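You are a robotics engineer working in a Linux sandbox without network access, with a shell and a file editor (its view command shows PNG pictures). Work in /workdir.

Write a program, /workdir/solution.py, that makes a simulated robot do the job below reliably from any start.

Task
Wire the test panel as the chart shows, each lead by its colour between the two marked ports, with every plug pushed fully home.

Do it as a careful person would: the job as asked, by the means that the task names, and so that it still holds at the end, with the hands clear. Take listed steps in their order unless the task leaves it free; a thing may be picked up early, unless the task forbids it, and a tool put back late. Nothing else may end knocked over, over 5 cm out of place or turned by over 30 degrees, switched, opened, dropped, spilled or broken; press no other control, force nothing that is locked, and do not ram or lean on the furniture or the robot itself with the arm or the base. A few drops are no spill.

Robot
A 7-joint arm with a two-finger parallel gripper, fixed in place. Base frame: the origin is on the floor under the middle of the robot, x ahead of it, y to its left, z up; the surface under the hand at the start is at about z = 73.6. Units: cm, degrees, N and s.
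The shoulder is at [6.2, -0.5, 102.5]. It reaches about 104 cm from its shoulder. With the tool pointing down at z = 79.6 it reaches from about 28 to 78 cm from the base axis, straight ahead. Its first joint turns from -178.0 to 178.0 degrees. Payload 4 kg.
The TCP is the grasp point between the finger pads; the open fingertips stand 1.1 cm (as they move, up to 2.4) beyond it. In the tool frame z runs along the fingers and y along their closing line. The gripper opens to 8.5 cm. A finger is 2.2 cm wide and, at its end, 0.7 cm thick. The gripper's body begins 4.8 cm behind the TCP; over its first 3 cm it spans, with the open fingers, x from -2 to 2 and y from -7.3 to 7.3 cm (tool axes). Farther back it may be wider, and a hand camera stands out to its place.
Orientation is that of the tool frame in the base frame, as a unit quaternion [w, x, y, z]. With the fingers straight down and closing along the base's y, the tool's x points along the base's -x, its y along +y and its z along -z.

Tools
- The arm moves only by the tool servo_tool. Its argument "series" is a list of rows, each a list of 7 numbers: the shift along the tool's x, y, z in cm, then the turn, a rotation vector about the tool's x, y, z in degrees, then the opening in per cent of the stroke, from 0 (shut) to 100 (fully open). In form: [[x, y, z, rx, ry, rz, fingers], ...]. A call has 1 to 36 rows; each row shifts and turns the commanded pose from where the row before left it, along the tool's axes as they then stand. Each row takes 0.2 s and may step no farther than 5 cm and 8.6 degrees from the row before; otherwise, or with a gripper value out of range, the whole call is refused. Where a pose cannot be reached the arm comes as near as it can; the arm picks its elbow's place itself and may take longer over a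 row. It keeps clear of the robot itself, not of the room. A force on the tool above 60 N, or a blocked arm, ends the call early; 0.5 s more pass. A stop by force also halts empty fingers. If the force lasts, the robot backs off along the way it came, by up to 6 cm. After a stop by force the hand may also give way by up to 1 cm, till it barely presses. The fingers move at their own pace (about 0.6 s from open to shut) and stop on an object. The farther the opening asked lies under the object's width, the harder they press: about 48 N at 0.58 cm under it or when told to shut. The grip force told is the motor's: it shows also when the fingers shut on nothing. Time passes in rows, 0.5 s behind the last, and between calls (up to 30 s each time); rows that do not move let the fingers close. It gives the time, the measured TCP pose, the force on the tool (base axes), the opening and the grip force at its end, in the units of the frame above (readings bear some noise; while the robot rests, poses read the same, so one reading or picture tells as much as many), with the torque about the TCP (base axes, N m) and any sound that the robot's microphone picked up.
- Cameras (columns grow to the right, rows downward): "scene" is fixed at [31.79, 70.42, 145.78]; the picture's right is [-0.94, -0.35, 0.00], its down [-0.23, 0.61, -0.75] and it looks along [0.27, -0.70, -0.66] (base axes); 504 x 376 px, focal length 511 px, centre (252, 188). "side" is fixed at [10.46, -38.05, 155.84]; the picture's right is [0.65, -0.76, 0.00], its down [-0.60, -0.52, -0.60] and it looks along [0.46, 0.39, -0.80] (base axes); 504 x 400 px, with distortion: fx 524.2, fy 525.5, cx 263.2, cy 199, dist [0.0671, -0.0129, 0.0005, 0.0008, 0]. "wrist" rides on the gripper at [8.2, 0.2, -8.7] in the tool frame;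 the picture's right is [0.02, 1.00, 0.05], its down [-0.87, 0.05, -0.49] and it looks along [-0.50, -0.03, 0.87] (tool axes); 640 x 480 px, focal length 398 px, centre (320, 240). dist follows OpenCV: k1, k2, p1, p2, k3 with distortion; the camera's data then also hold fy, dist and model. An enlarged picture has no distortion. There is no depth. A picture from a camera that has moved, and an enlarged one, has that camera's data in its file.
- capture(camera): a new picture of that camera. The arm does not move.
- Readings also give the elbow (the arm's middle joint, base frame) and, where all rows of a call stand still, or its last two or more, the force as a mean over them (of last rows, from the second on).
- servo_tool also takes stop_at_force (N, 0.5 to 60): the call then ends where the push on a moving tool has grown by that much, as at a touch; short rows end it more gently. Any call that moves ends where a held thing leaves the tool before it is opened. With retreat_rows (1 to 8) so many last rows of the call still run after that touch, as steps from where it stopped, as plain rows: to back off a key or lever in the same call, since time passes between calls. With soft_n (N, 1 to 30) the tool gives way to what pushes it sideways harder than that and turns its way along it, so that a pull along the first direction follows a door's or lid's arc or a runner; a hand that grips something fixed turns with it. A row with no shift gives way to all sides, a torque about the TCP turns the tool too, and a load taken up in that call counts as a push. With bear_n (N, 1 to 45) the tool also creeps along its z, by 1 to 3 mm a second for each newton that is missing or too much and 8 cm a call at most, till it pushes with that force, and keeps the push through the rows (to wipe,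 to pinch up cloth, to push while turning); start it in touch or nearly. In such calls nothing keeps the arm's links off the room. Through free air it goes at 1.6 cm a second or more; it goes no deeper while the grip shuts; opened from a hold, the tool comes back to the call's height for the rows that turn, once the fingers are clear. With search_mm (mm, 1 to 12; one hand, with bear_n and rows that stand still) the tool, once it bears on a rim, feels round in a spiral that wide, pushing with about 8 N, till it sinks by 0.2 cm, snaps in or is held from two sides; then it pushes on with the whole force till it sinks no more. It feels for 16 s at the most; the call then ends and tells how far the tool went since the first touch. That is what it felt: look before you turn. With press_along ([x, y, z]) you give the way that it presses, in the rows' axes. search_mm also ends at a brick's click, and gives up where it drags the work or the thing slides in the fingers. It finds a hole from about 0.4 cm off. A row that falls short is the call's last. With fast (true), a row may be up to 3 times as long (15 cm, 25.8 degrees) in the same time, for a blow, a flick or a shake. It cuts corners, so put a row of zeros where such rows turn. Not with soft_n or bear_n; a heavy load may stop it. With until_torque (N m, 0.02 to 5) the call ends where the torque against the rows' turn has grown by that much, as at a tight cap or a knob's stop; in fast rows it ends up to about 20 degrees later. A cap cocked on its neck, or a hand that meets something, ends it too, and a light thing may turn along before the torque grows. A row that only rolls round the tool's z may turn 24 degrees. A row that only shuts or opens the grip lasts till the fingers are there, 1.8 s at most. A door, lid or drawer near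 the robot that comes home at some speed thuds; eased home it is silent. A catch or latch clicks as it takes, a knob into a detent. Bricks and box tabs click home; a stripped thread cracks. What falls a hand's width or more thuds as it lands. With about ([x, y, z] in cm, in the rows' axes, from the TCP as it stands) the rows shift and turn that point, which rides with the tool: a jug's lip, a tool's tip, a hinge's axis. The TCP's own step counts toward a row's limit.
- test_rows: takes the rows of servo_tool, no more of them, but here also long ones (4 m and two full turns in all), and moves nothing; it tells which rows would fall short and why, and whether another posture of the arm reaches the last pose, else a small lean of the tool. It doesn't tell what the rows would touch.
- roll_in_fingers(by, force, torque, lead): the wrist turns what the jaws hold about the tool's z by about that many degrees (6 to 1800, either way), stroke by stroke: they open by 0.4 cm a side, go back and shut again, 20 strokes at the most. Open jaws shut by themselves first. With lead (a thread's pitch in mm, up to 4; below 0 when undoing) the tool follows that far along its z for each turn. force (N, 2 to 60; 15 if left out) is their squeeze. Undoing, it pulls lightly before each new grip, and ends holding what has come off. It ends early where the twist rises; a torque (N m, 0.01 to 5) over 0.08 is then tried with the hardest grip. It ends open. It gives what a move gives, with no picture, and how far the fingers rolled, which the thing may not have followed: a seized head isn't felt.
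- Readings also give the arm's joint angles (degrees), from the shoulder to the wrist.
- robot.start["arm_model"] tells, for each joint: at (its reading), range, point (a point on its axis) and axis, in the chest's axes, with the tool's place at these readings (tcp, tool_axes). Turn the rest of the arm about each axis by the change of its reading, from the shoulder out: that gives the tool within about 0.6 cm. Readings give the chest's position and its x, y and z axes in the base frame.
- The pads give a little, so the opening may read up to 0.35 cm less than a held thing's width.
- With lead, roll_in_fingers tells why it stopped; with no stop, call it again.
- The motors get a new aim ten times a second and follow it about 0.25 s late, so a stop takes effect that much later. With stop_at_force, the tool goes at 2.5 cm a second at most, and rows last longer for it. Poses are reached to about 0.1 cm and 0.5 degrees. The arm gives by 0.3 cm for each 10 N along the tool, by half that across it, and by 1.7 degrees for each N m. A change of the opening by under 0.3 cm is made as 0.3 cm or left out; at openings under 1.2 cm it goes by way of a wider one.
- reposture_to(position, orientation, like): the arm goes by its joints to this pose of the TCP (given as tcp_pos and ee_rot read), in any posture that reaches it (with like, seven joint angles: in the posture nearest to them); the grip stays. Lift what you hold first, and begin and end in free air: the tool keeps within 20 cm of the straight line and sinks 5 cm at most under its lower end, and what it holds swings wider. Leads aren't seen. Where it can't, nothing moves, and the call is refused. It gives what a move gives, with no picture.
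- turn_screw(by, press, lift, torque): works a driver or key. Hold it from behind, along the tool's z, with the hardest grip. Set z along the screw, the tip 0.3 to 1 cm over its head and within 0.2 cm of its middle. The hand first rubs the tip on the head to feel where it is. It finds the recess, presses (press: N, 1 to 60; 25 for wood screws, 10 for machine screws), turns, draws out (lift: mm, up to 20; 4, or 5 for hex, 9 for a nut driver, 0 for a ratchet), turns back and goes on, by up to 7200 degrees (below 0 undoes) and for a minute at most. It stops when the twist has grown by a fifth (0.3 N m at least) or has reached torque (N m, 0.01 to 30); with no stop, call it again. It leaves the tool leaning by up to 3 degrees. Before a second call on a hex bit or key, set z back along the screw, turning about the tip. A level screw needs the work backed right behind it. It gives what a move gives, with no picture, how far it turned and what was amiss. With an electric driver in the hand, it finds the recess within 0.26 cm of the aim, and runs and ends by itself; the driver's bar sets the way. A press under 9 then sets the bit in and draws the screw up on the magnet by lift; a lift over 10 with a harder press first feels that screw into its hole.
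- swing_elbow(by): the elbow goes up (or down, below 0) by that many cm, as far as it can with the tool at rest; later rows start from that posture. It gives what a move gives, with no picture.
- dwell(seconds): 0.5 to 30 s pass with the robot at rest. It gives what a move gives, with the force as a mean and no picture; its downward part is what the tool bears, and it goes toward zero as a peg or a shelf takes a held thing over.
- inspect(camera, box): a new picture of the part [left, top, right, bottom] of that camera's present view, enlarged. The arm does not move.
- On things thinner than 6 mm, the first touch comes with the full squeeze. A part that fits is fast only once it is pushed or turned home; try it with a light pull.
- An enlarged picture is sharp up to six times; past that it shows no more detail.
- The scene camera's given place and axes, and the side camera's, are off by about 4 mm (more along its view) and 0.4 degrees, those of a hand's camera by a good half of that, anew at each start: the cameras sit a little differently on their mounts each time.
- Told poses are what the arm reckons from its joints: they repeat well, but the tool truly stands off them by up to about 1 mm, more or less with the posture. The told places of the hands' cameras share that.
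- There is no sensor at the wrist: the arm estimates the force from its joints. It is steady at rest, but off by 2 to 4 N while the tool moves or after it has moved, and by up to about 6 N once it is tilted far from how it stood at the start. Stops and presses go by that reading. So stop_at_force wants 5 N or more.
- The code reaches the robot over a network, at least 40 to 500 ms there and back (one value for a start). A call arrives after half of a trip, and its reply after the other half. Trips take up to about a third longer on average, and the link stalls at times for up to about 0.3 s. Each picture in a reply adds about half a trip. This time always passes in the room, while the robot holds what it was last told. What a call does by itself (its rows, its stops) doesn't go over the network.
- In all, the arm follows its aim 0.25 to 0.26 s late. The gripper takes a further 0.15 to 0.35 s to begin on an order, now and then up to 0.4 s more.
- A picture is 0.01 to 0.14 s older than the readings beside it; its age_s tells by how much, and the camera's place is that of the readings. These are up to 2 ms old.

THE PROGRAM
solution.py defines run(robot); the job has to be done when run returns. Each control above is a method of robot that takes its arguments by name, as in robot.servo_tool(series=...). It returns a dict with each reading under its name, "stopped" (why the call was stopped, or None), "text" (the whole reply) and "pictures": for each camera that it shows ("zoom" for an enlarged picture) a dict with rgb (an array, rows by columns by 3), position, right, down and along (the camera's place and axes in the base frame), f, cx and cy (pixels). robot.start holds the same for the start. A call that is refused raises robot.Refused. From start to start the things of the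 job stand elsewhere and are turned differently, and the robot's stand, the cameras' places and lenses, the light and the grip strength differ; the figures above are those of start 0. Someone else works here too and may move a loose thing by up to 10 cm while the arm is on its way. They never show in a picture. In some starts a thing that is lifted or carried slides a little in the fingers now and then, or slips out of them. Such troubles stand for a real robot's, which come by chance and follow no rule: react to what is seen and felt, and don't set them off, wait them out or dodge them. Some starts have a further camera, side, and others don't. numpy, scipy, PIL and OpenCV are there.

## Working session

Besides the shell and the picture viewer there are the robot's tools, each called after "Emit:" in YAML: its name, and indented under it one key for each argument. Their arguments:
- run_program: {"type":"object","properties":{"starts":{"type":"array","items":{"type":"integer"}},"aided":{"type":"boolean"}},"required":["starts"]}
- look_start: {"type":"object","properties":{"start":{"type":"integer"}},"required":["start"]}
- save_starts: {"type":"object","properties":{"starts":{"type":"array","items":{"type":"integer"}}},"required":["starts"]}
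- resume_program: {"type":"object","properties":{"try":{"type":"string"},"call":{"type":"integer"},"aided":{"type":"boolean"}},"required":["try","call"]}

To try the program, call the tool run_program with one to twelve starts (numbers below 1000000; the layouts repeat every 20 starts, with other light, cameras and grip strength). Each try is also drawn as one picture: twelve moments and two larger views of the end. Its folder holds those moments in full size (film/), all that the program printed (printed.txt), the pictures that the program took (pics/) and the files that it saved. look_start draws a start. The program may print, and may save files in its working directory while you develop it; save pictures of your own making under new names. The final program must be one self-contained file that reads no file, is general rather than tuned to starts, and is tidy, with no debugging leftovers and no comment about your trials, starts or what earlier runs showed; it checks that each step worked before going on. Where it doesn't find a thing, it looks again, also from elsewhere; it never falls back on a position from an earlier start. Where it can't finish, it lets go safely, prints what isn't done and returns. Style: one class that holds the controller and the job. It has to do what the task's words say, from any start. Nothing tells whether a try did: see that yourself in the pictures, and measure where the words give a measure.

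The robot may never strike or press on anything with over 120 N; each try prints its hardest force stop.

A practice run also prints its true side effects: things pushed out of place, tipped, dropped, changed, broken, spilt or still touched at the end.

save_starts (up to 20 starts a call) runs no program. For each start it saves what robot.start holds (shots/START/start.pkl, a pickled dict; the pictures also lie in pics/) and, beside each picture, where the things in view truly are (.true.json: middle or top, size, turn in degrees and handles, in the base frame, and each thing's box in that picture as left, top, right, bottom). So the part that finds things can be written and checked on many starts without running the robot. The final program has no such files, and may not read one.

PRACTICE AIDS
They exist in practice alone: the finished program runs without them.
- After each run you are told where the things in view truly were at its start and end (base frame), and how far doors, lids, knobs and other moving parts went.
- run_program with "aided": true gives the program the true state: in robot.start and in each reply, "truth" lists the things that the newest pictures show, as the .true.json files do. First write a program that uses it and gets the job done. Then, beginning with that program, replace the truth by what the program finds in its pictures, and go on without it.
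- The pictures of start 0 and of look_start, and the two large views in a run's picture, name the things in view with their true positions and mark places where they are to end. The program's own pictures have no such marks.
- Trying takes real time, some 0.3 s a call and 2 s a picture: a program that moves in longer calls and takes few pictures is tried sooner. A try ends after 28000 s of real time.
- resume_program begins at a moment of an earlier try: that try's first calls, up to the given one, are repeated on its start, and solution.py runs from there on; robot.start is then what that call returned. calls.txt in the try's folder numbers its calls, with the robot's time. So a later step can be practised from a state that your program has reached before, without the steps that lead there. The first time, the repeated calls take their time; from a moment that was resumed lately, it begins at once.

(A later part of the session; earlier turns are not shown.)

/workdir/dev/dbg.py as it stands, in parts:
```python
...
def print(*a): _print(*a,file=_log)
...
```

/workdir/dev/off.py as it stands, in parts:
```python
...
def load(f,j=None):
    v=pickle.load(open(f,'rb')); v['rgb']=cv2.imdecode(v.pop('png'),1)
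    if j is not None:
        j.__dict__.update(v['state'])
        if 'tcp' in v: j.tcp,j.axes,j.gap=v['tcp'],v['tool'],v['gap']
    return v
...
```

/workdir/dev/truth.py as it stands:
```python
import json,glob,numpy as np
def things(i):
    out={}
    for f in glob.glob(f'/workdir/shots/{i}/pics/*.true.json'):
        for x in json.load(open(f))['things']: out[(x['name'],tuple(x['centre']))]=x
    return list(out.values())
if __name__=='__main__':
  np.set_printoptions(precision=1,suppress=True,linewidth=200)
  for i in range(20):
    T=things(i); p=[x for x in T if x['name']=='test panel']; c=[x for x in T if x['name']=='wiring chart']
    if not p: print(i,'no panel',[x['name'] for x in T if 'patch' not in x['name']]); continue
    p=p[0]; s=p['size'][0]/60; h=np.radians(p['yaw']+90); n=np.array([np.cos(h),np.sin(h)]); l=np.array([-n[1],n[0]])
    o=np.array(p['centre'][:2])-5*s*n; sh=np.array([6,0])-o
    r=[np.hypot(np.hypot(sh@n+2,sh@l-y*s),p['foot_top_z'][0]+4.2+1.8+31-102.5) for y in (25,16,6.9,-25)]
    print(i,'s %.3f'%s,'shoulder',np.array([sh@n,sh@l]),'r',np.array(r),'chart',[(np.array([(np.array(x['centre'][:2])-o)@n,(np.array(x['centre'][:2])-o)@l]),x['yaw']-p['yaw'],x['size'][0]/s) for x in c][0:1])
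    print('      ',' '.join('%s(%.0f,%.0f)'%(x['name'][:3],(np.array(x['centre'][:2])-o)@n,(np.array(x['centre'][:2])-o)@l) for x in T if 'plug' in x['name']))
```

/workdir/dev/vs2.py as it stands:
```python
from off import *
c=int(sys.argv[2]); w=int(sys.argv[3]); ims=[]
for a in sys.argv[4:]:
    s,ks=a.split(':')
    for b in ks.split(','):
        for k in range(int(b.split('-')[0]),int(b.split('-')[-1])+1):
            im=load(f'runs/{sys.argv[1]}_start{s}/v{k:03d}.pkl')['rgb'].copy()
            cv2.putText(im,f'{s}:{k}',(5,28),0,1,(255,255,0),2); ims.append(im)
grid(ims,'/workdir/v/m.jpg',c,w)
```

```bash
cd /workdir && cat dev/g_plugin.py dev/dbg.py dev/full.py
```

```text
    # ------------------------------------------------------------------ the plug in the hand

    def holding(self):
        return abs(self.gap - 2 * BODY_RADIUS * self.scale) < 0.25

    def held_outline(self, colour):
        """Points on those edges of a plug that show between the fingers, and the way the edges run there."""
        tip, pin = BODY_HALF + PIN_LENGTH[colour], PIN_RADIUS[colour]
        arcs = ((tip - 0.12, pin - 0.05, range(-50, 51, 25)), (BODY_HALF, 0.63, range(-60, 61, 12)),
                (-1.27, 0.625, (-135, -125, -115, 115, 125, 135)), (-1.31, 0.42, range(-60, 61, 30)),
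                (TAIL, 0.28, (-130, -120, -40, 0, 40, 120, 130)))
        edges = [((t, radius * np.sin(angle), radius * np.cos(angle)), (0.0, np.cos(angle), -np.sin(angle)))
                 for t, radius, angles in arcs for angle in np.radians(angles)]
        for side in (-1, 1):
            edges += [((t, side * (0.28 + 0.14 * (t - TAIL)), 0.0), (1.0, side * 0.14, 0.0))
                      for t in np.linspace(-2.25, -1.7, 5)]
            edges += [((t, side * pin, 0.0), (1.0, 0.0, 0.0)) for t in np.arange(tip - 0.2, 2.0, -0.2)]
        return np.transpose(edges, (1, 0, 2)) * self.scale

    def held_scores(self, view, colour, holds, blur):
        """How well the picture's edges bear out each of these ways of holding the plug, from 0 to 1."""
        per_cm = view["f"] / np.linalg.norm(view["tcp"] - view["eye"])
        logs = log_colour(view["rgb"], blur * per_cm)
        across, down = (np.gradient(logs, axis=axis) * blur * per_cm for axis in (1, 0))
        tensor = np.dstack([(across * across).sum(-1), (across * down).sum(-1), (down * down).sum(-1)])
        tensor /= tensor[..., :1] + tensor[..., 2:] + 0.12 ** 2
        points, runs = self.held_outline(colour)
        frames = view["tool"] @ np.diag([-1.0, 1.0, -1.0]) @ turn("y", -holds[:, 3:])
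        placed = (view["tcp"] + holds[:, :3] @ view["tool"].T)[:, None] + points @ frames.transpose(0, 2, 1)
        pixels = project(view, placed)
        run = unit(project(view, placed + 0.01 * runs @ frames.transpose(0, 2, 1)) - pixels)
        weights = np.dstack([run[..., 1] ** 2, -2 * run[..., 0] * run[..., 1], run[..., 0] ** 2])
        return np.sqrt(np.abs((sample(tensor, pixels) * weights).sum(-1))).mean(1)

    def fit_held(self, view, colour, held, spread):
        """The hold that suits the picture best, about within the spread of the given one, and its score.

        A hold is the middle of the plug's body in the tool frame, then the rise of its pin against the tool.
        """
        random = np.random.default_rng(0)
        holds = held + spread * random.normal(size=(12000, 4))
        for blur in (0.04, 0.03, 0.02, 0.015, 0.015):
            scores = self.held_scores(view, colour, holds, blur)
            order = np.argsort(0.01 * (((holds - held) / spread) ** 2).sum(1) - scores)
            best, score = holds[order[:60]], scores[order[0]]
            first, second, third = random.choice(best, (3, 2500))
            holds = np.r_[best, first + 0.5 * (second - third) + random.normal(size=(2500, 4)) * blur * [0.5, 0.3, 0.5, 20]]
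        return best[0], score

    def check_held(self, view, colour, held):
        """The hold as the picture shows it, in case the plug has slid. None if no such plug shows."""
        steady, steady_score = self.fit_held(view, colour, held, np.array([0.08, 0.04, 0.04, 1.0]))
        slid, slid_score = self.fit_held(view, colour, held, np.array([0.6, 0.04, 0.35, 14.0]))
        print('  # fit', steady - held, round(steady_score, 2), slid - held, round(slid_score, 2))  # DBG
        if slid_score > steady_score + 0.05: print('SLID%d' % view['n'], (slid - held).round(1))  # DBG
        if max(steady_score, slid_score) < 0.33:
            print('NOHELD%d' % view['n'])  # DBG
            return None
        return slid if slid_score > steady_score + 0.05 else steady

    def put_down(self):
        """Lays whatever the fingers hold on the table before the panel."""
        if self.opening == 0.0 and self.gap > 0.03:
            x, y, _ = self.to_panel(self.tcp)
            place = self.from_panel([min(x, -12.0), min(y, 18.0), 0.0])
            place -= unit((place - self.shoulder) * [1, 1, 0]) * max(self.reach(place, (0, 0, 0)) - 66.0, 0.0)
            self.move(self.tcp - turn("z", self.heading)[:, 0] * np.clip(x + 7.0, 0.0, 4.0), stop_at_force=15.0)
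            self.move(place + UP * 8.0, (self.attitude[0], 0.0, 0.0), stop_at_force=TUG)
            self.move(self.tcp * [1, 1, 0] + UP * (self.origin[2] + 2.7), stop_at_force=7.0)
        self.let_go()

    # ------------------------------------------------------------------ plugging in

    def home_pose(self, index, held):
        """The hand's pose with the held plug fully home. The hand rolls about the plug to reach a far port."""
        body = self.from_panel([-BODY_HALF, PORT_Y[index], PORT_Z])
        side = np.sign(wrap(bearing(body - self.shoulder) - self.heading))
        for roll in range(0, 38, 2):
            attitude = np.array([self.heading, side * roll, -held[3]])
            place = body - tool_axes(attitude) @ held[:3]
            if self.reach(place, attitude) < EASY_REACH + roll / 20:
                break
        return place, attitude

    def ready_pose(self, index, held, clearance):
        """The hand's pose with the pin's tip that far before the port."""
        home, attitude = self.home_pose(index, held)
        return home - turn("z", self.heading)[:, 0] * (PIN_LENGTH[self.wiring[index]] * self.scale + clearance), attitude

    def carry(self, index, held):
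        """Lifts the plug over the other leads and lowers it before its port. Stops if the cord catches."""
        ready, attitude = self.ready_pose(index, held, 1.1)
        back = -turn("z", self.heading)[:, 0]
        level = UP * (self.origin[2] + 12.5)
        above = ready * [1, 1, 0] + level + back
        lifted = self.tcp * [1, 1, 0] + level + back * max(self.to_panel(self.tcp)[0] + 11.0, 0.0)
        trail = 13.0 if len(self.open_ports(self.wiring[index])) == 2 else 5.0  # keeps a loose end off the panel
        legs = [(self.tcp + UP * 2.5, self.attitude), (lifted + 2.5 * unit(above - lifted), self.attitude),
                (above + trail * back, attitude), (above, attitude), (ready, attitude)]
        return all(self.pull(*leg) and self.holding() for leg in legs)

    def take_aim(self, index, held):
        """Looks between the fingers at the plug and its port. Gives the hold; None if the plug can't go in so."""
        for _ in range(3):
            view = self.enlarge(self.tcp + self.axes @ (held[:3] - [1.1, 0.0, 0.0]), 10.0)
            seen = self.check_held(view, self.wiring[index], held)
            if seen is None or not self.hand_fits(*self.home_pose(index, seen), self.gap, -0.25):
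                print('UNFIT')  # DBG
                return None
            print('held', self.wiring[index], view['n'], seen, self.true_error(self.held_pose(seen), self.wiring[index]))  # DBG
            moved, held = np.abs(seen - held) @ [1.0, 0.0, 1.0, 0.05] > 0.5, seen
            if not moved:
                break
            self.move(*self.ready_pose(index, held, 1.1), step=0.5, stop_at_force=TUG)
        rings = [ring[5:-5, 5:-5] for ring in self.port_patterns(view)]
        marks = self.find_marks(dict(view, gap=WIDE_OPEN), rings, (PORT_Y[index], PORT_Z), 0.45, 0.5)
        print('  # port', index, [(m['place'] - (PORT_Y[index], PORT_Z), m['score']) for m in marks])  # DBG
        if not marks:
            print('NOPORT%d' % view['n'])  # DBG
            return None
        self.fit_panel([(view, (0.0, PORT_Y[index], PORT_Z), marks[0]["pixel"])], [0.2, 0.2, 0.01, 0.0, 0.0, 0.0])
        return held

    def twist_strokes(self, index, held):
        """Steps that turn the plug to and fro about its axis, within the arm's reach and clear of the next port."""
        home, attitude = self.home_pose(index, held)
        body = home + tool_axes(attitude) @ held[:3]
        rolled = {roll: attitude + [0.0, roll, 0.0] for roll in range(-24, 25)}
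        free = [0] + [roll for roll, leant in rolled.items()
                      if abs(leant[1]) < 40.0 and self.reach(body - tool_axes(leant) @ held[:3], leant) < FULL_REACH]
        low = max(min(free), min(-12, max(free) - 24))
        high = min(max(free), low + 24)
        strokes = np.diff([0, high, low, high, low, 0])
        counts = np.abs(strokes) // 5 + 1
        return np.repeat(strokes / counts, counts)

    def press(self, index, held):
        """Twists the plug in until it snaps home. False if its pin is not in the port.

        A straight push would have to be hard enough to shove the loose panel away.
        """
        home, _ = self.home_pose(index, held)
        inward, strokes = turn("z", self.heading)[:, 0], self.twist_strokes(index, held)
        pin_length = PIN_LENGTH[self.wiring[index]] * self.scale
        short, push, stalled = (home - self.tcp) @ inward, -self.force @ inward, False
        for cycle in range(20):
            seated = self.snapped or (short < 0.1 and stalled)
            feed = np.clip((7.0 + 0.5 * cycle - push) / 20.0, 0.1 * seated, 0.25 if short > 0.65 else 0.14)
            axis = inward @ self.axes
            self.servo([*(np.r_[feed / len(strokes) * axis, stroke * axis] for stroke in strokes), *np.zeros((2, 6))],
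                       about=held[:3].tolist())
            before, short, push = short, (home - self.tcp) @ inward, -self.force @ inward
            stalled = push > 9.0 and before - short < 0.03
            print('  push', self.wiring[index], index, np.r_[(self.tcp - home) @ turn('z', self.heading), (self.force @ turn('z', self.heading))[1:], len(strokes)], round(push, 1), self.snapped)  # DBG
            astray = np.linalg.norm(home - self.tcp - short * inward) > 0.5
            missed = not self.snapped and (astray or not self.holding() or (short > pin_length - 0.35 and push > 7.5))
            if seated or missed or short < -0.5:
                break
        self.move(self.tcp - inward * (np.clip(push / 20.0, 0.0, 1.5) + 0.6 * missed), step=0.3)
        return not missed

    def insert(self, index, held):
        """Feeds the pin into the port, a little higher or lower if it catches, and pushes the plug home."""
        self.snapped = False
        for offset in (0.0, -0.15, 0.15, -0.3, 0.3):
            start, attitude = self.ready_pose(index, held, 0.4)
            start += offset * tool_axes(attitude)[:, 2]
            self.move(start, attitude, step=0.5)
            self.settle(start, attitude, 0.08)
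            stroke = PIN_LENGTH[self.wiring[index]] * self.scale + 0.2
            self.move(self.tcp + turn("z", self.heading)[:, 0] * stroke, step=0.15, stop_at_force=6.0)
            if not self.holding():
                return False
            if self.press(index, held):
                return True
        return False

    def plug_in(self, plug, grip):
        index = min(self.open_ports(plug["colour"]), key=lambda port: abs(PORT_Y[port]))
        if not self.close_on(grip):
            return False
        held = np.r_[(plug["pose"][:3] - self.tcp) @ self.axes * [1, 0, 1], plug["pose"][4] - self.attitude[2]]
        held = self.take_aim(index, held) if self.carry(index, held) else None
        if held is not None and self.insert(index, held):
            self.let_go()
        else:
            print('FAIL', self.gap, self.stopped)  # DBG
            self.put_down()
        self.check_port(index)
        return index in self.plugged

    def gap_at_port(self, index):
        """How far the plug in that port stands out from fully home, in cm; None if there is no plug."""
        view = self.look_at(self.port(index), (self.heading, 0.0, 12.0), 22.0)
        if not self.track_panel(view) and self.find_panel_again():
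            view = self.look_at(self.port(index), (self.heading, 0.0, 12.0), 22.0)
        fits = [self.fit_plug(np.r_[self.from_panel([-BODY_HALF - out, PORT_Y[index], PORT_Z]), self.heading, 0.0],
                              [view], self.wiring[index], [0.5, 0.5, 0.01, 4.0, 0.5]) for out in (0.0, 0.5, 1.0)]
        pose, support = max(fits, key=lambda fit: fit[1])
        x, y, _ = self.to_panel(pose[:3])
        print('gap', index, self.wiring[index], round(-(x + BODY_HALF) * self.scale, 3), round(support, 2), y - PORT_Y[index], self.true_error(pose, self.wiring[index]))  # DBG
        return -(x + BODY_HALF) * self.scale if support > 0.4 and abs(y - PORT_Y[index]) < 0.3 else None

    def reseat(self, index, gap):
        """Takes a plug that stands out of its port by its rear end and pushes it on."""
        held = np.array([-0.8, 0.0, 1.7, 0.0])
        home, attitude = self.home_pose(index, held)
        self.snapped = False
        if self.close_on({"place": home - gap * turn("z", self.heading)[:, 0], "attitude": attitude, "opening": 2.8,
                          "width": 2 * BODY_RADIUS * self.scale, "point": self.port(index)}):
            self.press(index, held)
            self.let_go()

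    def check_port(self, index):
        """Looks whether a plug sits in the port, and pushes it on if it is not fully home."""
        gap = self.gap_at_port(index)
        for _ in range(2):
            if gap is not None and gap > HOME_GAP:
                self.reseat(index, gap)
                gap = self.gap_at_port(index)
        self.plugged.pop(index, None)
        if gap is not None:
            self.plugged[index] = gap

    # ------------------------------------------------------------------ the job

    def open_ports(self, colour):
        return [index for index, wanted in enumerate(self.wiring) if wanted == colour and index not in self.plugged]

    def under_loop(self, plug, colour):
        """Whether the plug lies where the lead of that colour hangs once it is plugged in."""
        left, right = PORT_Y[np.array(self.wiring) == colour]
        x, y, _ = self.to_panel(plug["pose"][:3])
        return right - 2.0 < y < left + 2.0 and x > -10.0 - 0.5 * (left - right)

    def lies_under_another(self, colour, plugs, tables):
        """Whether another cord cuts this lead in two in any of the pictures."""
        ends = np.array([plug["pose"][:3] for plug in plugs if plug["colour"] == colour])
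        for table in tables:
            lead = cv2.morphologyEx(table[colour] + 1 - table["seen"], cv2.MORPH_CLOSE, disc(1))
            pieces = ndimage.maximum_filter(ndimage.label(lead > 0.5, np.ones((3, 3)))[0], 7).astype(np.float32)
            if len(set(sample(pieces, np.round(self.map_cells(table, ends)))) - {0}) > 1:
                return True
        return False

    def leads_in_turn(self):
        """The lead that is half plugged in, unless it gives trouble; else all that are left."""
        left = [colour for colour in COLOURS if self.open_ports(colour) and self.setbacks[colour] <= MAX_SETBACKS]
        return [colour for colour in left if len(self.open_ports(colour)) == 1 and self.setbacks[colour] < 4] or left

    def next_plug(self, colours):
        """The loose plug of these colours that is easiest to take and least likely to cause a tangle."""
        plugs, tables = self.scan_table(colours)

        def effort(plug):
            colour, grip = plug["colour"], self.working_grip(plug)
            costs = [grip["cost"] if grip else 1.5, 1.5, *(0.7 + other["cost"] for other in self.carrying_grips(plug))]
            return (0.5 * min(costs) + 3.0 * max(0.85 - plug["support"], 0.0)
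                    + 0.2 * COLOURS.index(colour) + 0.4 * max(self.setbacks[colour] - 2, 0)
                    + 1.0 * self.lies_under_another(colour, plugs, tables[:2])
                    + 0.6 * sum(self.under_loop(other, colour) for other in plugs if other["colour"] != colour)
                    + 0.6 * any(self.under_loop(plug, done) for done in COLOURS if not self.open_ports(done)))

        print('efforts', [round(effort(p), 2) for p in plugs])  # DBG
        return min(plugs, key=effort, default=None)

    def work_on(self, plug):
        """Plugs it in, or first lays it where the fingers can get at it. False if there is no way to take it."""
        colour, grip = plug["colour"], self.working_grip(plug)
        if not grip or grip["cost"] > 0.55 + 0.35 * self.shifts[colour]:
            other = self.shifting_grip(plug)
            if not grip and (not other or other["cost"] > 0.7):
                middle = plug["pose"][:3] + 10.0 * unit(self.from_panel([-20.0, 0.0, BODY_RADIUS]) - plug["pose"][:3])
                view = self.look_at(middle, (self.heading, 0.0, -12.0), 29.0)
                wider = dict(plug, table=self.table_map(view, middle, (22.0, 22.0), 0.07))
                better = self.shifting_grip(wider)
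                if better and (not other or better["cost"] < other["cost"]):
                    plug, other = wider, better
            if other and (not grip or other["cost"] + 0.1 + 0.2 * self.shifts[colour] < grip["cost"]):
                self.shift_plug(plug, other)
                self.shifts[colour] += 1
                return True
        if grip:
            self.shifts[colour] = 0 if self.plug_in(plug, grip) else -1
        return grip is not None

    def take_next_step(self):
        """Brings one plug into its port, or nearer to being taken."""
        count, colours = len(self.plugged), self.leads_in_turn()
        sighted = self.next_plug(colours)
        plug = sighted and self.examine(sighted)
        if sighted:
            colours = [sighted["colour"]]
        if not (plug and self.work_on(plug)):
            if sighted:
                self.failed_grips.append((sighted["pose"][:3], 1.5))
            for index in [index for index in self.plugged if self.wiring[index] in colours]:
                self.check_port(index)
                self.draw_out(index)
        for colour in colours:
            self.setbacks[colour] = 0 if len(self.plugged) > count else self.setbacks[colour] + (1 if sighted else 2)

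    def wire_panel(self):
        for _ in range(MAX_ROUNDS):
            print('=== round', _, sorted(self.plugged), 'call', self.robot.calls)  # DBG
            if _ > 24: break  # DBG
            self.take_next_step()
            if not self.leads_in_turn():
                for index in range(len(PORT_Y)):
                    self.check_port(index)
                if not self.leads_in_turn():
                    return

    def run(self):
        try:
            if not self.find_panel():
                print("Not done: the test panel was not found.")
            elif not self.read_chart():
                print("Not done: the chart could not be read.")
            else:
                self.wire_panel()
            self.look_at(self.from_panel([-8, 0, 0]), (self.heading, 0, 10), 42)  # DBG
            self.take_posture()
        except self.robot.Refused as refusal:
            print(f"Stopped, as the robot refused a move: {refusal}")
            self.put_down()
        print('END', sorted(self.plugged))  # DBG
        for index, colour in enumerate(self.wiring):
            if self.plugged.get(index, np.inf) > HOME_GAP:
                print(f"Not done: no {colour} plug is fully home in port {index + 1} from the left.")


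import pickle as _pk, time as _tm
np.set_printoptions(precision=3, suppress=True, linewidth=200, legacy='1.25')
_log=open('log.txt','w',buffering=1); _print=print
def print(*a): _print(*a,file=_log)
class Dbg(PanelWiring):
    nv = 0
    truth = None
    def read(self, reply):
        PanelWiring.read(self, reply); self.reply = reply
        extra = [l for l in reply['text'].split('\n') if not l.startswith(('clock','tcp_pos','ee_rot','contact_f','torque','finger_gap','grip_f','joint','elbow','chest'))]
        print('  . t%.1f' % reply['clock'], self.tcp, self.attitude.round(1), 'F', self.force, 'gap', self.gap, reply['grip_force'], 'J', self.joints.round().astype(int), (self.stopped or '')[:60], [e[:150] for e in extra if not e.startswith(('mean force','stopped in'))] or '')
    def make_view(self, picture, on_hand=True):
        v = PanelWiring.make_view(self, picture, on_hand); v['n'] = self.nv
        w = dict(v); w['png'] = cv2.imencode('.png', w.pop('rgb'))[1]
        w['state'] = {k: x for k, x in self.__dict__.items() if k in ('origin','heading','scale','mount_error','attitude','opening','plugged','wiring','table','finger_tip')}
        w['truth'] = self.robot.truth
        _pk.dump(w, open('v%03d.pkl' % self.nv, 'wb')); print('  view', self.nv, 'call', self.robot.calls); self.nv += 1
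        return v
    def held_pose(self, held):
        axis = self.axes @ [-np.cos(np.radians(held[3])), 0.0, -np.sin(np.radians(held[3]))]
        return np.r_[self.tcp + self.axes @ held[:3], bearing(axis), np.degrees(np.arcsin(axis[2]))]
    def true_error(self, pose, colour):
        L=[x for x in (self.robot.truth or []) if x['name']==colour+' patch plug']
        if not L: return None
        c=pose[:3]+plug_axis(pose)*(PIN_LENGTH[colour]-1)/2*self.scale
        x=min(L,key=lambda x:np.linalg.norm(c-x['centre']))
        return 'TRUE', np.r_[(c-x['centre'])@turn('z',pose[3]),(pose[3]-x['yaw'])%180-90,pose[4],x['tilt']-90].round(2)
class Tap:
    def __init__(s, r): s.r = r; s.start = r.start; s.Refused = r.Refused; s.truth = r.start.get('truth'); s.calls = 0
    def __getattr__(s, k):
        f = getattr(s.r, k)
        def g(**kw):
            s.calls += 1
            o = f(**kw)
            if o.get('truth') and o.get('pictures'): s.truth = o['truth']
            return o
        return g
def run(robot):
    t=_tm.time()
    Dbg(Tap(robot)).run()
    print('real',_tm.time()-t)
```

```bash
cd /workdir && ./py dev/vs2.py 015 3 520 73:20,21,47,101,123,130 && ./rd 015_start73 0 | tail -40 | cut -c1-220
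```

```text
 . t51.1 [60.46 17.74 102.55] [11.5 0. -5.1] F [0.2 0.6 -0.8] gap 8.51 0.1 J [2 49 -48 46 -148 -100 -23] 
 view 14 call 24
 . t54.0 [50.95 32.47 102.16] [11.1 0.6 -11.1] F [1.3 0.5 -0.6] gap 8.51 0.1 J [18 51 -49 45 -152 -103 -40] 
 view 15 call 26
 . t56.2 [55.58 33.07 102.56] [11.6 1.9 -1.4] F [1.1 1. -1.3] gap 8.51 0.0 J [16 49 -48 46 -148 -95 -38] 
 view 16 call 28
 . t60.4 [57.99 2.06 102.24] [11. -0.2 -12.8] F [2.4 1.8 1.5] gap 8.51 0.1 J [-15 48 -49 52 -148 -104 -11] 
 view 17 call 30
 . t66.2 [46.57 2.8 87.93] [106.5 0.1 -11.8] F [0.9 1.9 0. ] gap 8.51 0.1 J [-30 46 -70 109 -122 -71 43] 
 view 18 call 32
 . t67.7 [56.21 5.71 87.84] [106.5 0.1 -12.1] F [0.9 1.2 0.4] gap 8.51 0.2 J [-20 53 -65 89 -120 -78 50] 
 view 19 call 34
examine white [57.095 0.885 74.706 105.857 -0.413] 0.9913510822532358 height 0.007757420917417601 None
 . t69.7 [57.32 0.22 83.6 ] [106.1 0.1 -0.5] F [0.8 -0.9 -1.2] gap 2.24 0.0 J [-33 60 -67 88 -122 -72 62] 
 . t72.4 [57.27 0.26 78.19] [105.7 0.1 -0.5] F [1.4 1.6 1.1] gap 2.24 0.1 J [-32 64 -64 91 -117 -67 59] 
 . t74.2 [57.25 0.23 76.65] [105.7 0.1 -0.5] F [1.5 1.7 -0.6] gap 2.24 0.0 J [-32 66 -63 91 -116 -66 58] 
grip {'cost': 0.0, 'place': array([57.283, 0.224, 76.578]), 'attitude': array([105.857, 0. , -0.413]), 'opening': 2.215257574802558, 'point': array([57.286, 0.211, 74.711]), 'width': 1.215257574802557
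 . t75.9 [57.24 0.23 76.65] [105.7 0.1 -0.5] F [1.5 1.8 -0.6] gap 1.2 56.5 J [-32 66 -63 91 -116 -66 58] 
 . t77.5 [57.25 0.2 79.13] [105.7 0.1 -0.5] F [1.6 1. -0.2] gap 1.2 56.9 J [-32 64 -65 90 -118 -68 59] 
 . t81.3 [57.25 2.76 86.59] [105.7 0.1 -0.5] F [0.1 1.2 -0.7] gap 1.2 56.2 J [-30 58 -69 86 -124 -75 61] 
 . t94.5 [45.03 31.64 86.59] [11.4 0.2 0.3] F [-0.6 1.1 0.2] gap 1.2 56.3 J [13 45 -46 89 -144 -61 -56] 
 . t100.2 [57.86 34.33 86.61] [11.5 0.1 -0.2] F [1.1 1.1 -0.1] gap 1.2 56.5 J [16 58 -44 58 -143 -76 -42] 
 . t103.6 [58.94 34.38 79.82] [11.4 0.1 -0.2] F [1.6 2.4 0.5] gap 1.2 56.8 J [16 64 -42 60 -140 -70 -43] 
 view 20 call 44
 # fit [0.071 0.001 -0.003 0.816] 0.73 [0.073 0. -0.017 1.404] 0.74
held white 20 [-0.616 0.001 1.936 0.884] None
 # port 2 []
NOPORT20
FAIL 1.2 None
 . t105.9 [56.48 33.87 79.8 ] [11.4 0.1 -0.2] F [2.1 1.6 -0.8] gap 1.2 56.3 J [16 61 -42 66 -140 -66 -46] 
 . t108.5 [52.13 33.1 82.09] [11.4 -0.3 -0. ] F [0.8 1.5 -1.6] gap 1.2 56.5 J [15 55 -43 76 -141 -64 -51] 
 . t111.2 [52.07 33.02 76.71] [11.4 -0.4 -0.2] F [0.7 2.1 1.8] gap 1.2 56.9 J [16 60 -41 78 -138 -58 -53] 
 . t112.6 [52.06 33.05 76.8 ] [11.4 -0.3 -0. ] F [1.9 2. 1.9] gap 2.55 0.0 J [15 59 -41 78 -138 -58 -53] 
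 . t113.8 [52.08 33.1 79.83] [11.4 -0.3 -0. ] F [2.4 0.6 -1.7] gap 2.55 0.0 J [15 57 -42 77 -140 -61 -52] 
 . t115.1 [50.46 31.94 87.51] [11.4 -0.3 -0. ] F [0. 2.4 0.5] gap 2.55 0.1 J [13 49 -46 78 -144 -68 -50] 
 . t117.0 [62.7 34.64 91.02] [11.2 0.3 12. ] F [0.6 1.2 -1.6] gap 8.51 0.0 J [16 53 -43 61 -138 -68 -45] 
 view 21 call 52
track (0.5,) 10 True [0.006 0.011 -0.007] 0.02996230868879657
gap 2 white -0.041 0.23 -0.008587348167737652 None
=== round 1 [] call 52
```

View /workdir/v/m.jpg

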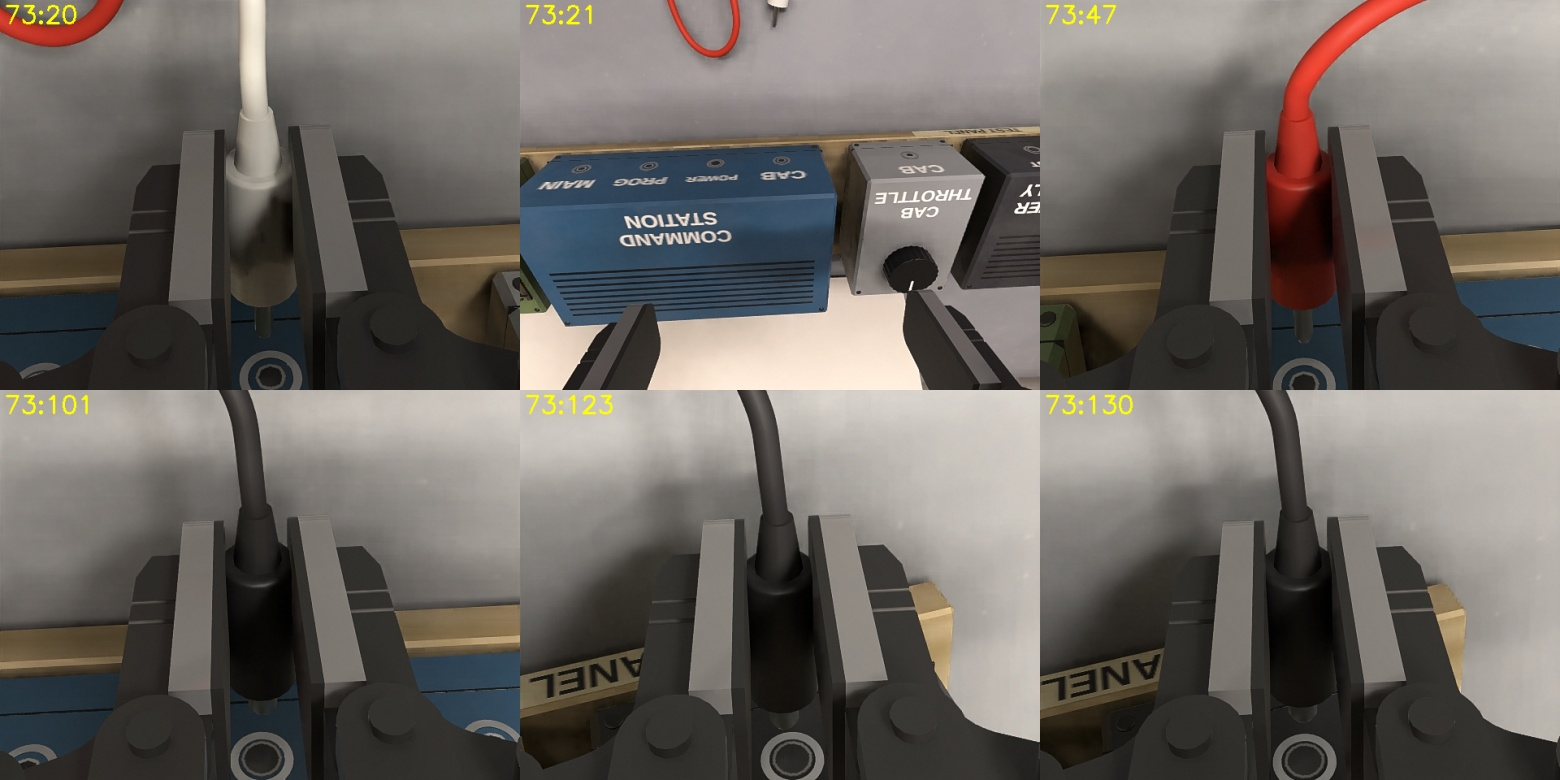

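```bash
cd /workdir && cat dev/off.py | head -40; cat > dev/mounts.py <<'E'
import glob, pickle, numpy as np
seen={}
for d in sorted(glob.glob('runs/0*_start*')):
    s=int(d.split('start')[1].split('_')[0])
    try: v=pickle.load(open(d+'/v000.pkl','rb'))
    except Exception as e: continue
    if 'told' not in v or 'tool' not in v: continue
    eye,axes=v['told']; place=(eye-v['tcp'])@v['tool']; ax=v['tool'].T@axes
    def px(p):
        l=(np.array(p)-place)@ax; return l[:2]/l[2]*v['f']+v['centre']
    seen[s]=(place.round(1), ax[:,2].round(2), round(v['f']), v['centre'], px([-4.4,0,1.9]).round(), px([-3.3,0,1.9]).round())
for s in sorted(seen): print(s,*seen[s])
E
./py dev/mounts.py
```

```text
import sys,pickle,glob,time,importlib.util,numpy as np,cv2,types
sys.path.insert(0,'/workdir/dev')
from truth import things
np.set_printoptions(precision=3,suppress=True,linewidth=200)
src=''.join(open(f).read() for f in sorted(glob.glob('/workdir/dev/[a-z]_*.py')))
open('/tmp/_m.py','w').write(src)
exec(compile(src,'/tmp/_m.py','exec'))
def job(i=0):
    r=types.SimpleNamespace(start=pickle.load(open(f'/workdir/shots/{i%20}/start.pkl','rb'))); return PanelWiring(r)
def load(f,j=None):
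    v=pickle.load(open(f,'rb')); v['rgb']=cv2.imdecode(v.pop('png'),1)
    if j is not None:
        j.__dict__.update(v['state'])
        if 'tcp' in v: j.tcp,j.axes,j.gap=v['tcp'],v['tool'],v['gap']
    return v
def grid(ims,out,c=3,w=640,h=None):
    h=h or w*3//4; o=[]
    for im in ims:
        s=min(w/im.shape[1],h/im.shape[0]); im=cv2.resize(im,None,fx=s,fy=s,interpolation=cv2.INTER_AREA if s<1 else cv2.INTER_CUBIC)
        z=np.zeros((h,w,3),np.uint8); z[:min(h,im.shape[0]),:min(w,im.shape[1])]=im[:h,:w]; o.append(z)
    while len(o)%c: o.append(np.zeros_like(o[0]))
    cv2.imwrite(out,np.vstack([np.hstack(o[k:k+c]) for k in range(0,len(o),c)])[:,:,::-1])
def drawplug(j,im,v,pose,col=(0,255,0),k=1):
    for u in project(v,j.outline(pose,v['eye'])[0]): cv2.circle(im,tuple(int(x) for x in np.round((u+0.5)*k-0.5)),1,col,-1)
def evim(t):
    im=np.dstack([t['red']+t['white'],t['white']+t['black'],t['blue']+t['white']])*0.8+0.2*t['seen'][...,None]
    return (np.clip(im,0,1)*255).astype(np.uint8).transpose(1,0,2).copy()
def true_err(j,plug,T):
    pose=plug['pose'];c=pose[:3]+plug_axis(pose)*(PIN_LENGTH[plug['colour']]-1)/2*j.scale
    L=[x for x in T if x['name']==plug['colour']+' patch plug']
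    if not L: return None
    x=min(L,key=lambda x:np.linalg.norm(c-x['centre']))
    return np.r_[(c-x['centre'])@turn('z',pose[3]),(pose[3]-x['yaw'])%180-90,pose[4],x['tilt']-90]
PanelWiring.true_error=lambda *a:None
np.set_printoptions(legacy='1.25')
0 [ 8.3  0.2 -8.7] [-0.5  -0.03  0.87] 398 [319.5 239.5] [321. 387.] [322. 367.]
1 [ 8.5 -0.  -8.7] [-0.43  0.04  0.9 ] 373 [319.5 239.5] [309. 417.] [309. 397.]
2 [ 7.5 -0.2 -8.2] [-0.45  0.01  0.89] 407 [319.5 239.5] [334. 408.] [332. 385.]
3 [ 7.6  0.4 -8.1] [-0.36  0.    0.93] 354 [319.5 239.5] [325. 438.] [323. 417.]
4 [ 7.8  0.6 -8.7] [-0.43  0.04  0.9 ] 340 [319.5 239.5] [291. 386.] [291. 368.]
5 [ 8.1  0.4 -8. ] [-0.4   0.06  0.91] 343 [319.5 239.5] [306. 423.] [304. 403.]
6 [ 8.4 -0.1 -8.4] [-0.4  -0.    0.92] 366 [319.5 239.5] [306. 429.] [308. 409.]
7 [ 8.4  0.2 -8.7] [-0.38 -0.05  0.92] 354 [319.5 239.5] [319. 428.] [320. 409.]
8 [ 8.   0.6 -8.4] [-0.44  0.03  0.9 ] 364 [319.5 239.5] [292. 404.] [291. 385.]
9 [ 7.9 -0.1 -8.2] [-0.41  0.    0.91] 348 [319.5 239.5] [315. 414.] [316. 395.]
10 [ 8.2  0.3 -8.5] [-0.46  0.05  0.89] 361 [319.5 239.5] [297. 393.] [296. 374.]
11 [ 7.8 -0.5 -8.7] [-0.35 -0.    0.94] 396 [319.5 239.5] [317. 453.] [319. 430.]
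12 [ 7.6  0.1 -8.4] [-0.5   0.01  0.87] 364 [319.5 239.5] [303. 369.] [304. 349.]
13 [ 7.6 -0.3 -8.7] [-0.35 -0.04  0.94] 404 [319.5 239.5] [358. 452.] [357. 428.]
14 [ 7.9 -0.4 -8.1] [-0.38  0.03  0.92] 370 [319.5 239.5] [314. 440.] [315. 418.]
17 [ 8.1  0.2 -8.2] [-0.46  0.04  0.89] 390 [319.5 239.5] [309. 411.] [308. 390.]
22 [ 8.  -0.2 -8.2] [-0.44 -0.04  0.9 ] 328 [319.5 239.5] [327. 392.] [328. 375.]
24 [ 7.5 -0.5 -8.6] [-0.37 -0.02  0.93] 383 [319.5 239.5] [360. 430.] [358. 408.]
29 [ 8.   0.4 -8.3] [-0.47 -0.06  0.88] 339 [319.5 239.5] [343. 376.] [341. 358.]
35 [ 8.1 -0.3 -8.3] [-0.49 -0.01  0.87] 391 [319.5 239.5] [335. 391.] [335. 370.]
36 [ 7.4 -0.4 -8. ] [-0.47  0.02  0.88] 390 [319.5 239.5] [315. 398.] [316. 376.]
38 [ 8.1 -0.1 -8.3] [-0.41 -0.07  0.91] 331 [319.5 239.5] [355. 405.] [354. 387.]
39 [ 8.3 -0.  -8.4] [-0.49 -0.07  0.87] 334 [319.5 239.5] [337. 371.] [338. 354.]
41 [ 7.8  0.5 -8.6] [-0.42 -0.04  0.91] 402 [319.5 239.5] [306. 420.] [307. 398.]
45 [ 7.5  0.4 -8.1] [-0.37  0.07  0.92] 326 [319.5 239.5] [304. 415.] [302. 395.]
46 [ 8.1  0.6 -8.3] [-0.49  0.    0.87] 346 [319.5 239.5] [302. 373.] [302. 355.]
51 [ 8.2  0.5 -8.4] [-0.42 -0.06  0.91] 329 [319.5 239.5] [313. 399.] [315. 381.]
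60 [ 8.4  0.1 -8.5] [-0.47 -0.02  0.88] 364 [319.5 239.5] [325. 393.] [324. 374.]
63 [ 8.   0.1 -8.1] [-0.43 -0.03  0.9 ] 374 [319.5 239.5] [319. 420.] [320. 400.]
67 [ 7.9  0.5 -8.3] [-0.47 -0.06  0.88] 335 [319.5 239.5] [324. 376.] [324. 358.]
68 [ 7.9  0.3 -8.3] [-0.49  0.05  0.87] 329 [319.5 239.5] [300. 367.] [299. 350.]
72 [ 8.   0.5 -8.7] [-0.44 -0.05  0.9 ] 346 [319.5 239.5] [315. 388.] [316. 370.]
73 [ 8.2 -0.2 -8.2] [-0.36  0.03  0.93] 408 [319.5 239.5] [324. 475.] [323. 451.]
74 [ 8.2 -0.1 -8.5] [-0.5  -0.03  0.86] 348 [319.5 239.5] [340. 367.] [339. 349.]
77 [ 8.1 -0.1 -8.5] [-0.47  0.    0.88] 400 [319.5 239.5] [312. 402.] [314. 381.]
79 [ 7.9 -0.1 -8.7] [-0.44  0.03  0.9 ] 386 [319.5 239.5] [318. 404.] [317. 384.]
```

```bash
cd /workdir && grep -nE "push|=== round|^gap|^track|heard" runs/015_start45/log.txt | cut -c1-130 | sed -e 's/ J \[[^]]*\]//' | head -120
```

```text
27:=== round 0 [] call 20
57:  push black 3 [-0.465 -0.015 -0.048 -1.084 -0.8   21.   ] 2.9 False
59:  push black 3 [-0.263 -0.012  0.052 -0.772  0.1   21.   ] 4.0 False
61:  push black 3 [ 0.    -0.008  0.052 -1.002  1.4   21.   ] 4.8 False
63:  push black 3 [ 0.069  0.003  0.072 -1.181  2.8   21.   ] 8.3 False
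64:  . t136.3 [64.7  11.56 79.35] [-9.5  0.1 -4.1] F [-1.2  1.2  1.4] gap 1.32 26.5  ['hear
65:  push black 3 [ 0.322  0.005  0.052  0.987  1.4   21.   ] 1.4 True
67:  push black 3 [ 0.403  0.008  0.042 -0.838  2.4   21.   ] 3.2 True
74:track (0.5,) 9 True [ 0.08  -0.018 -0.014] -0.05392483302187756
75:gap 3 black -0.034 0.98 0.006846673360577427 None
76:=== round 1 [3] call 52
103:  push black 0 [-0.571  0.06   0.004 -0.823 -1.6   21.   ] 1.9 False
105:  push black 0 [-0.367  0.054 -0.016 -0.264  1.    21.   ] 1.0 False
107:  push black 0 [-0.126  0.064 -0.026 -0.017  0.3   21.   ] 0.7 False
109:  push black 0 [ 0.05   0.042 -0.036  1.283  0.8   21.   ] -0.4 False
111:  push black 0 [ 0.32   0.067 -0.016  0.361 -0.4   21.   ] 1.5 False
113:  push black 0 [ 0.464  0.051  0.004  0.312  1.    21.   ] 1.2 False
115:  push black 0 [ 0.691  0.089 -0.026  0.887 -0.8   21.   ] 0.8 False
122:track (0.5,) 0 False [0. 0. 0.] 0.0
123:track (3.5, 0.5) 5 True [ 0.732 -0.029  0.013] -1.3465942575300982
124:gap 0 black 0.597 0.3 -0.21475526119526478 None
125:=== round 2 [3] call 83
164:  push black 0 [-0.044  0.084 -0.013  1.705  0.    21.   ] 2.3 False
166:  push black 0 [ 0.184  0.066 -0.013  2.815  0.5   21.   ] 1.3 False
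168:  push black 0 [ 0.395  0.025 -0.043  0.631 -0.5   21.   ] 0.4 False
170:  push black 0 [ 0.617  0.037 -0.053  0.643  0.8   21.   ] 2.0 False
177:track (0.5,) 0 False [0. 0. 0.] 0.0
178:track (3.5, 0.5) 5 True [ 0.703 -0.033 -0.005] -1.2025988395331986
179:gap 0 black 0.728 0.18 -0.2137320197886936 None
180:=== round 3 [3] call 123
219:  push black 0 [-0.249  0.042 -0.047  0.245 -0.2   21.   ] 0.8 False
221:  push black 0 [-0.021  0.03  -0.017  0.638  1.2   21.   ] 3.7 False
223:  push black 0 [ 0.205  0.027 -0.057  2.264 -0.7   21.   ] 0.9 False
225:  push black 0 [ 0.418  0.031 -0.027 -0.572  0.2   21.   ] 0.3 False
227:  push black 0 [ 0.585  0.067 -0.047  0.232  0.3   21.   ] 1.8 False
234:track (0.5,) 0 False [0. 0. 0.] 0.0
235:track (3.5, 0.5) 4 True [ 0.685 -0.036  0.005] -1.2881623442613677
236:gap 0 black 0.632 0.22 -0.17999658997726442 None
237:=== round 4 [3] call 164
271:=== round 5 [3] call 192
302:  push white 2 [-0.727  0.037  0.009 -1.7   -0.9   21.   ] -0.2 False
304:  push white 2 [-0.565  0.045  0.019 -0.023 -0.5   21.   ] 0.1 False
306:  push white 2 [-0.463  0.048  0.019  0.294  0.    21.   ] 2.2 False
308:  push white 2 [-0.273  0.073  0.039  0.56   0.6   21.   ] 4.1 False
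310:  push white 2 [ 0.025  0.113  0.029  2.205 -1.8   21.   ] -0.2 False
312:  push white 2 [ 0.149  0.111  0.059  2.982  0.9   21.   ] 3.9 False
314:  push white 2 [ 0.336  0.145  0.049  2.019  1.2   21.   ] 4.5 False
316:  push white 2 [ 0.573  0.099  0.029  2.109  0.1   21.   ] 5.8 False
323:track (0.5,) 0 False [0. 0. 0.] 0.0
324:track (3.5, 0.5) 10 True [ 0.858 -0.077  0.008] -1.2015754048123402
325:gap 2 white 0.426 0.98 -0.06499608898745546 None
332:  push white 2 [-0.351  0.049  0.006 -1.18   0.4   21.   ] 1.8 False
334:  push white 2 [-0.226  0.082  0.026 -0.567  0.9   21.   ] 6.6 False
336:  push white 2 [-0.204  0.077  0.016 -0.355  0.6   21.   ] 4.6 False
338:  push white 2 [-0.121  0.078  0.046 -1.119  2.1   21.   ] 5.9 False
339:  . t664.5 [69.02 16.33 79.08] [-14.2  -0.   -0.3] F [-6.7  0.4  2.5] gap 1.36 26.8  ['
340:  push white 2 [ 0.121  0.058  0.026 -1.295  2.5   21.   ] 6.6 True
342:  push white 2 [ 0.233  0.066  0.026 -1.671  2.5   21.   ] 8.0 True
349:track (0.5,) 8 True [ 0.2    0.04  -0.015] -0.2777710147905328
350:gap 2 white -0.017 0.99 -0.016333353476865042 None
351:=== round 6 [2, 3] call 244
373:=== round 7 [2, 3] call 260
400:  push white 1 [-0.82   0.046  0.087 -3.378 -0.2   21.   ] -1.3 False
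402:  push white 1 [-0.646  0.051  0.107 -3.403  1.1   21.   ] 2.3 False
404:  push white 1 [-0.563  0.052  0.087 -3.841  0.2   21.   ] 2.4 False
406:  push white 1 [-0.399  0.095 -0.003 -3.374  0.1   21.   ] 3.8 False
408:  push white 1 [-0.333  0.081 -0.003 -4.349  0.6   21.   ] 5.9 False
410:  push white 1 [-0.134  0.072 -0.003 -4.619  1.8   21.   ] 6.1 False
411:  . t802.4 [71.69 25.41 79.09] [-14.6   8.   -3.1] F [-7.1 -3.3  0.1] gap 1.36 26.4  ['
412:  push white 1 [ 0.048  0.089  0.017 -5.006  0.1   21.   ] 6.0 True
414:  push white 1 [ 0.067  0.094  0.027 -6.589  1.9   21.   ] 10.0 True
421:track (0.5,) 5 True [0.001 0.058 0.002] -0.035055226822850116
422:gap 1 white 0.005 1.0 0.007496704285543387 None
423:=== round 8 [1, 2, 3] call 292
453:=== round 9 [1, 2, 3] call 316
479:=== round 10 [1, 2, 3] call 336
514:  push red 5 [-0.936 -0.016  0.027 -1.304  2.    21.   ] 3.0 False
516:  push red 5 [-0.596 -0.05   0.037 -1.146 -1.    21.   ] 0.4 False
518:  push red 5 [-0.493 -0.012  0.067 -1.834  1.2   21.   ] 6.1 False
520:  push red 5 [-0.405 -0.03   0.037 -1.015  1.7   21.   ] 6.6 False
522:  push red 5 [-0.332 -0.031  0.027 -2.074  1.9   21.   ] 9.4 False
524:  push red 5 [-0.102 -0.043  0.037 -1.288  2.2   21.   ] 5.2 False
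525:  . t1024.8 [65.45  2.29 79.17] [-14.6  -0.   -0.9] F [-5.7 -0.1  1. ] gap 1.32 26.7  [
526:  push red 5 [ 0.063 -0.04   0.047 -1.558  1.    21.   ] 5.5 True
528:  push red 5 [ 0.08  -0.025  0.037 -3.459  3.1   21.   ] 9.5 True
535:track (0.5,) 7 True [-0.018  0.012  0.009] 0.07555777158865773
536:gap 5 red -0.064 1.0 0.022590518352462396 None
537:=== round 11 [1, 2, 3, 5] call 376
562:=== round 12 [1, 2, 3, 5] call 394
596:track (0.5,) 0 False [0. 0. 0.] 0.0
597:track (3.5, 0.5) 7 True [-1.597 -0.67  -0.019] 0.174641714954614
598:gap 6 red 1.218 0.05 -0.04270394866428262 None
599:=== round 13 [1, 2, 3, 5] call 418
621:=== round 14 [1, 2, 3, 5] call 434
643:=== round 15 [1, 2, 3, 5] call 450
676:  push black 0 [-0.059  0.051 -0.01   1.742  0.1   21.   ] 0.5 False
678:  push black 0 [ 0.123  0.027 -0.01   0.568  0.6   21.   ] 1.4 False
680:  push black 0 [ 0.389  0.034 -0.01   1.873 -0.5   21.   ] 1.9 False
682:  push black 0 [ 0.547  0.023 -0.01   1.309  0.    21.   ] 2.5 False
689:track (0.5,) 0 False [0. 0. 0.] 0.0
690:track (3.5, 0.5) 3 True [ 0.751 -0.085  0.011] -1.2345857068703747
691:gap 0 black 0.29 0.25 -0.4088197528077835 None
692:=== round 16 [1, 2, 3, 5] call 484
728:  push blue 4 [-0.905 -0.026  0.069  0.156  2.4   21.   ] 2.7 False
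730:  push blue 4 [-0.579 -0.006  0.079 -0.701  1.3   21.   ] -0.1 False
732:  push blue 4 [-0.455 -0.002  0.109 -0.514  0.8   21.   ] 4.0 False
734:  push blue 4 [-0.36  -0.007  0.099 -1.004  1.5   21.   ] 6.5 False
736:  push blue 4 [-0.083  0.041  0.089 -0.965  1.2   21.   ] 5.2 False
738:  push blue 4 [-0.033  0.013  0.089  0.357  2.    21.   ] 7.2 False
739:  . t1390.3 [66.13  6.3  79.21] [-15.9  -0.3  -2.6] F [-3.4  1.4  0.3] gap 1.32 26.8  [
740:  push blue 4 [ 0.275  0.028  0.089  0.419  0.3   21.   ] 3.7 True
742:  push blue 4 [ 0.43   0.03   0.099 -1.729  2.1   21.   ] 7.9 True
749:track (0.5,) 0 False [0. 0. 0.] 0.0
750:track (3.5, 0.5) 6 True [ 0.338 -0.026  0.004] 0.21212593223813236
751:gap 4 blue -0.052 0.97 0.027478308370804783 None
752:=== round 17 [1, 2, 3, 4, 5] call 525
779:  push blue 7 [-0.718  0.021  0.059 -2.799  1.1   21.   ] 3.0 False
781:  push blue 7 [-0.545 -0.003  0.049 -1.698  1.    21.   ] 3.5 False
783:  push blue 7 [-0.201 -0.01   0.049 -2.738  0.8   21.   ] 1.6 False
785:  push blue 7 [-0.055 -0.011  0.059 -3.597  1.7   21.   ] 2.8 False
```

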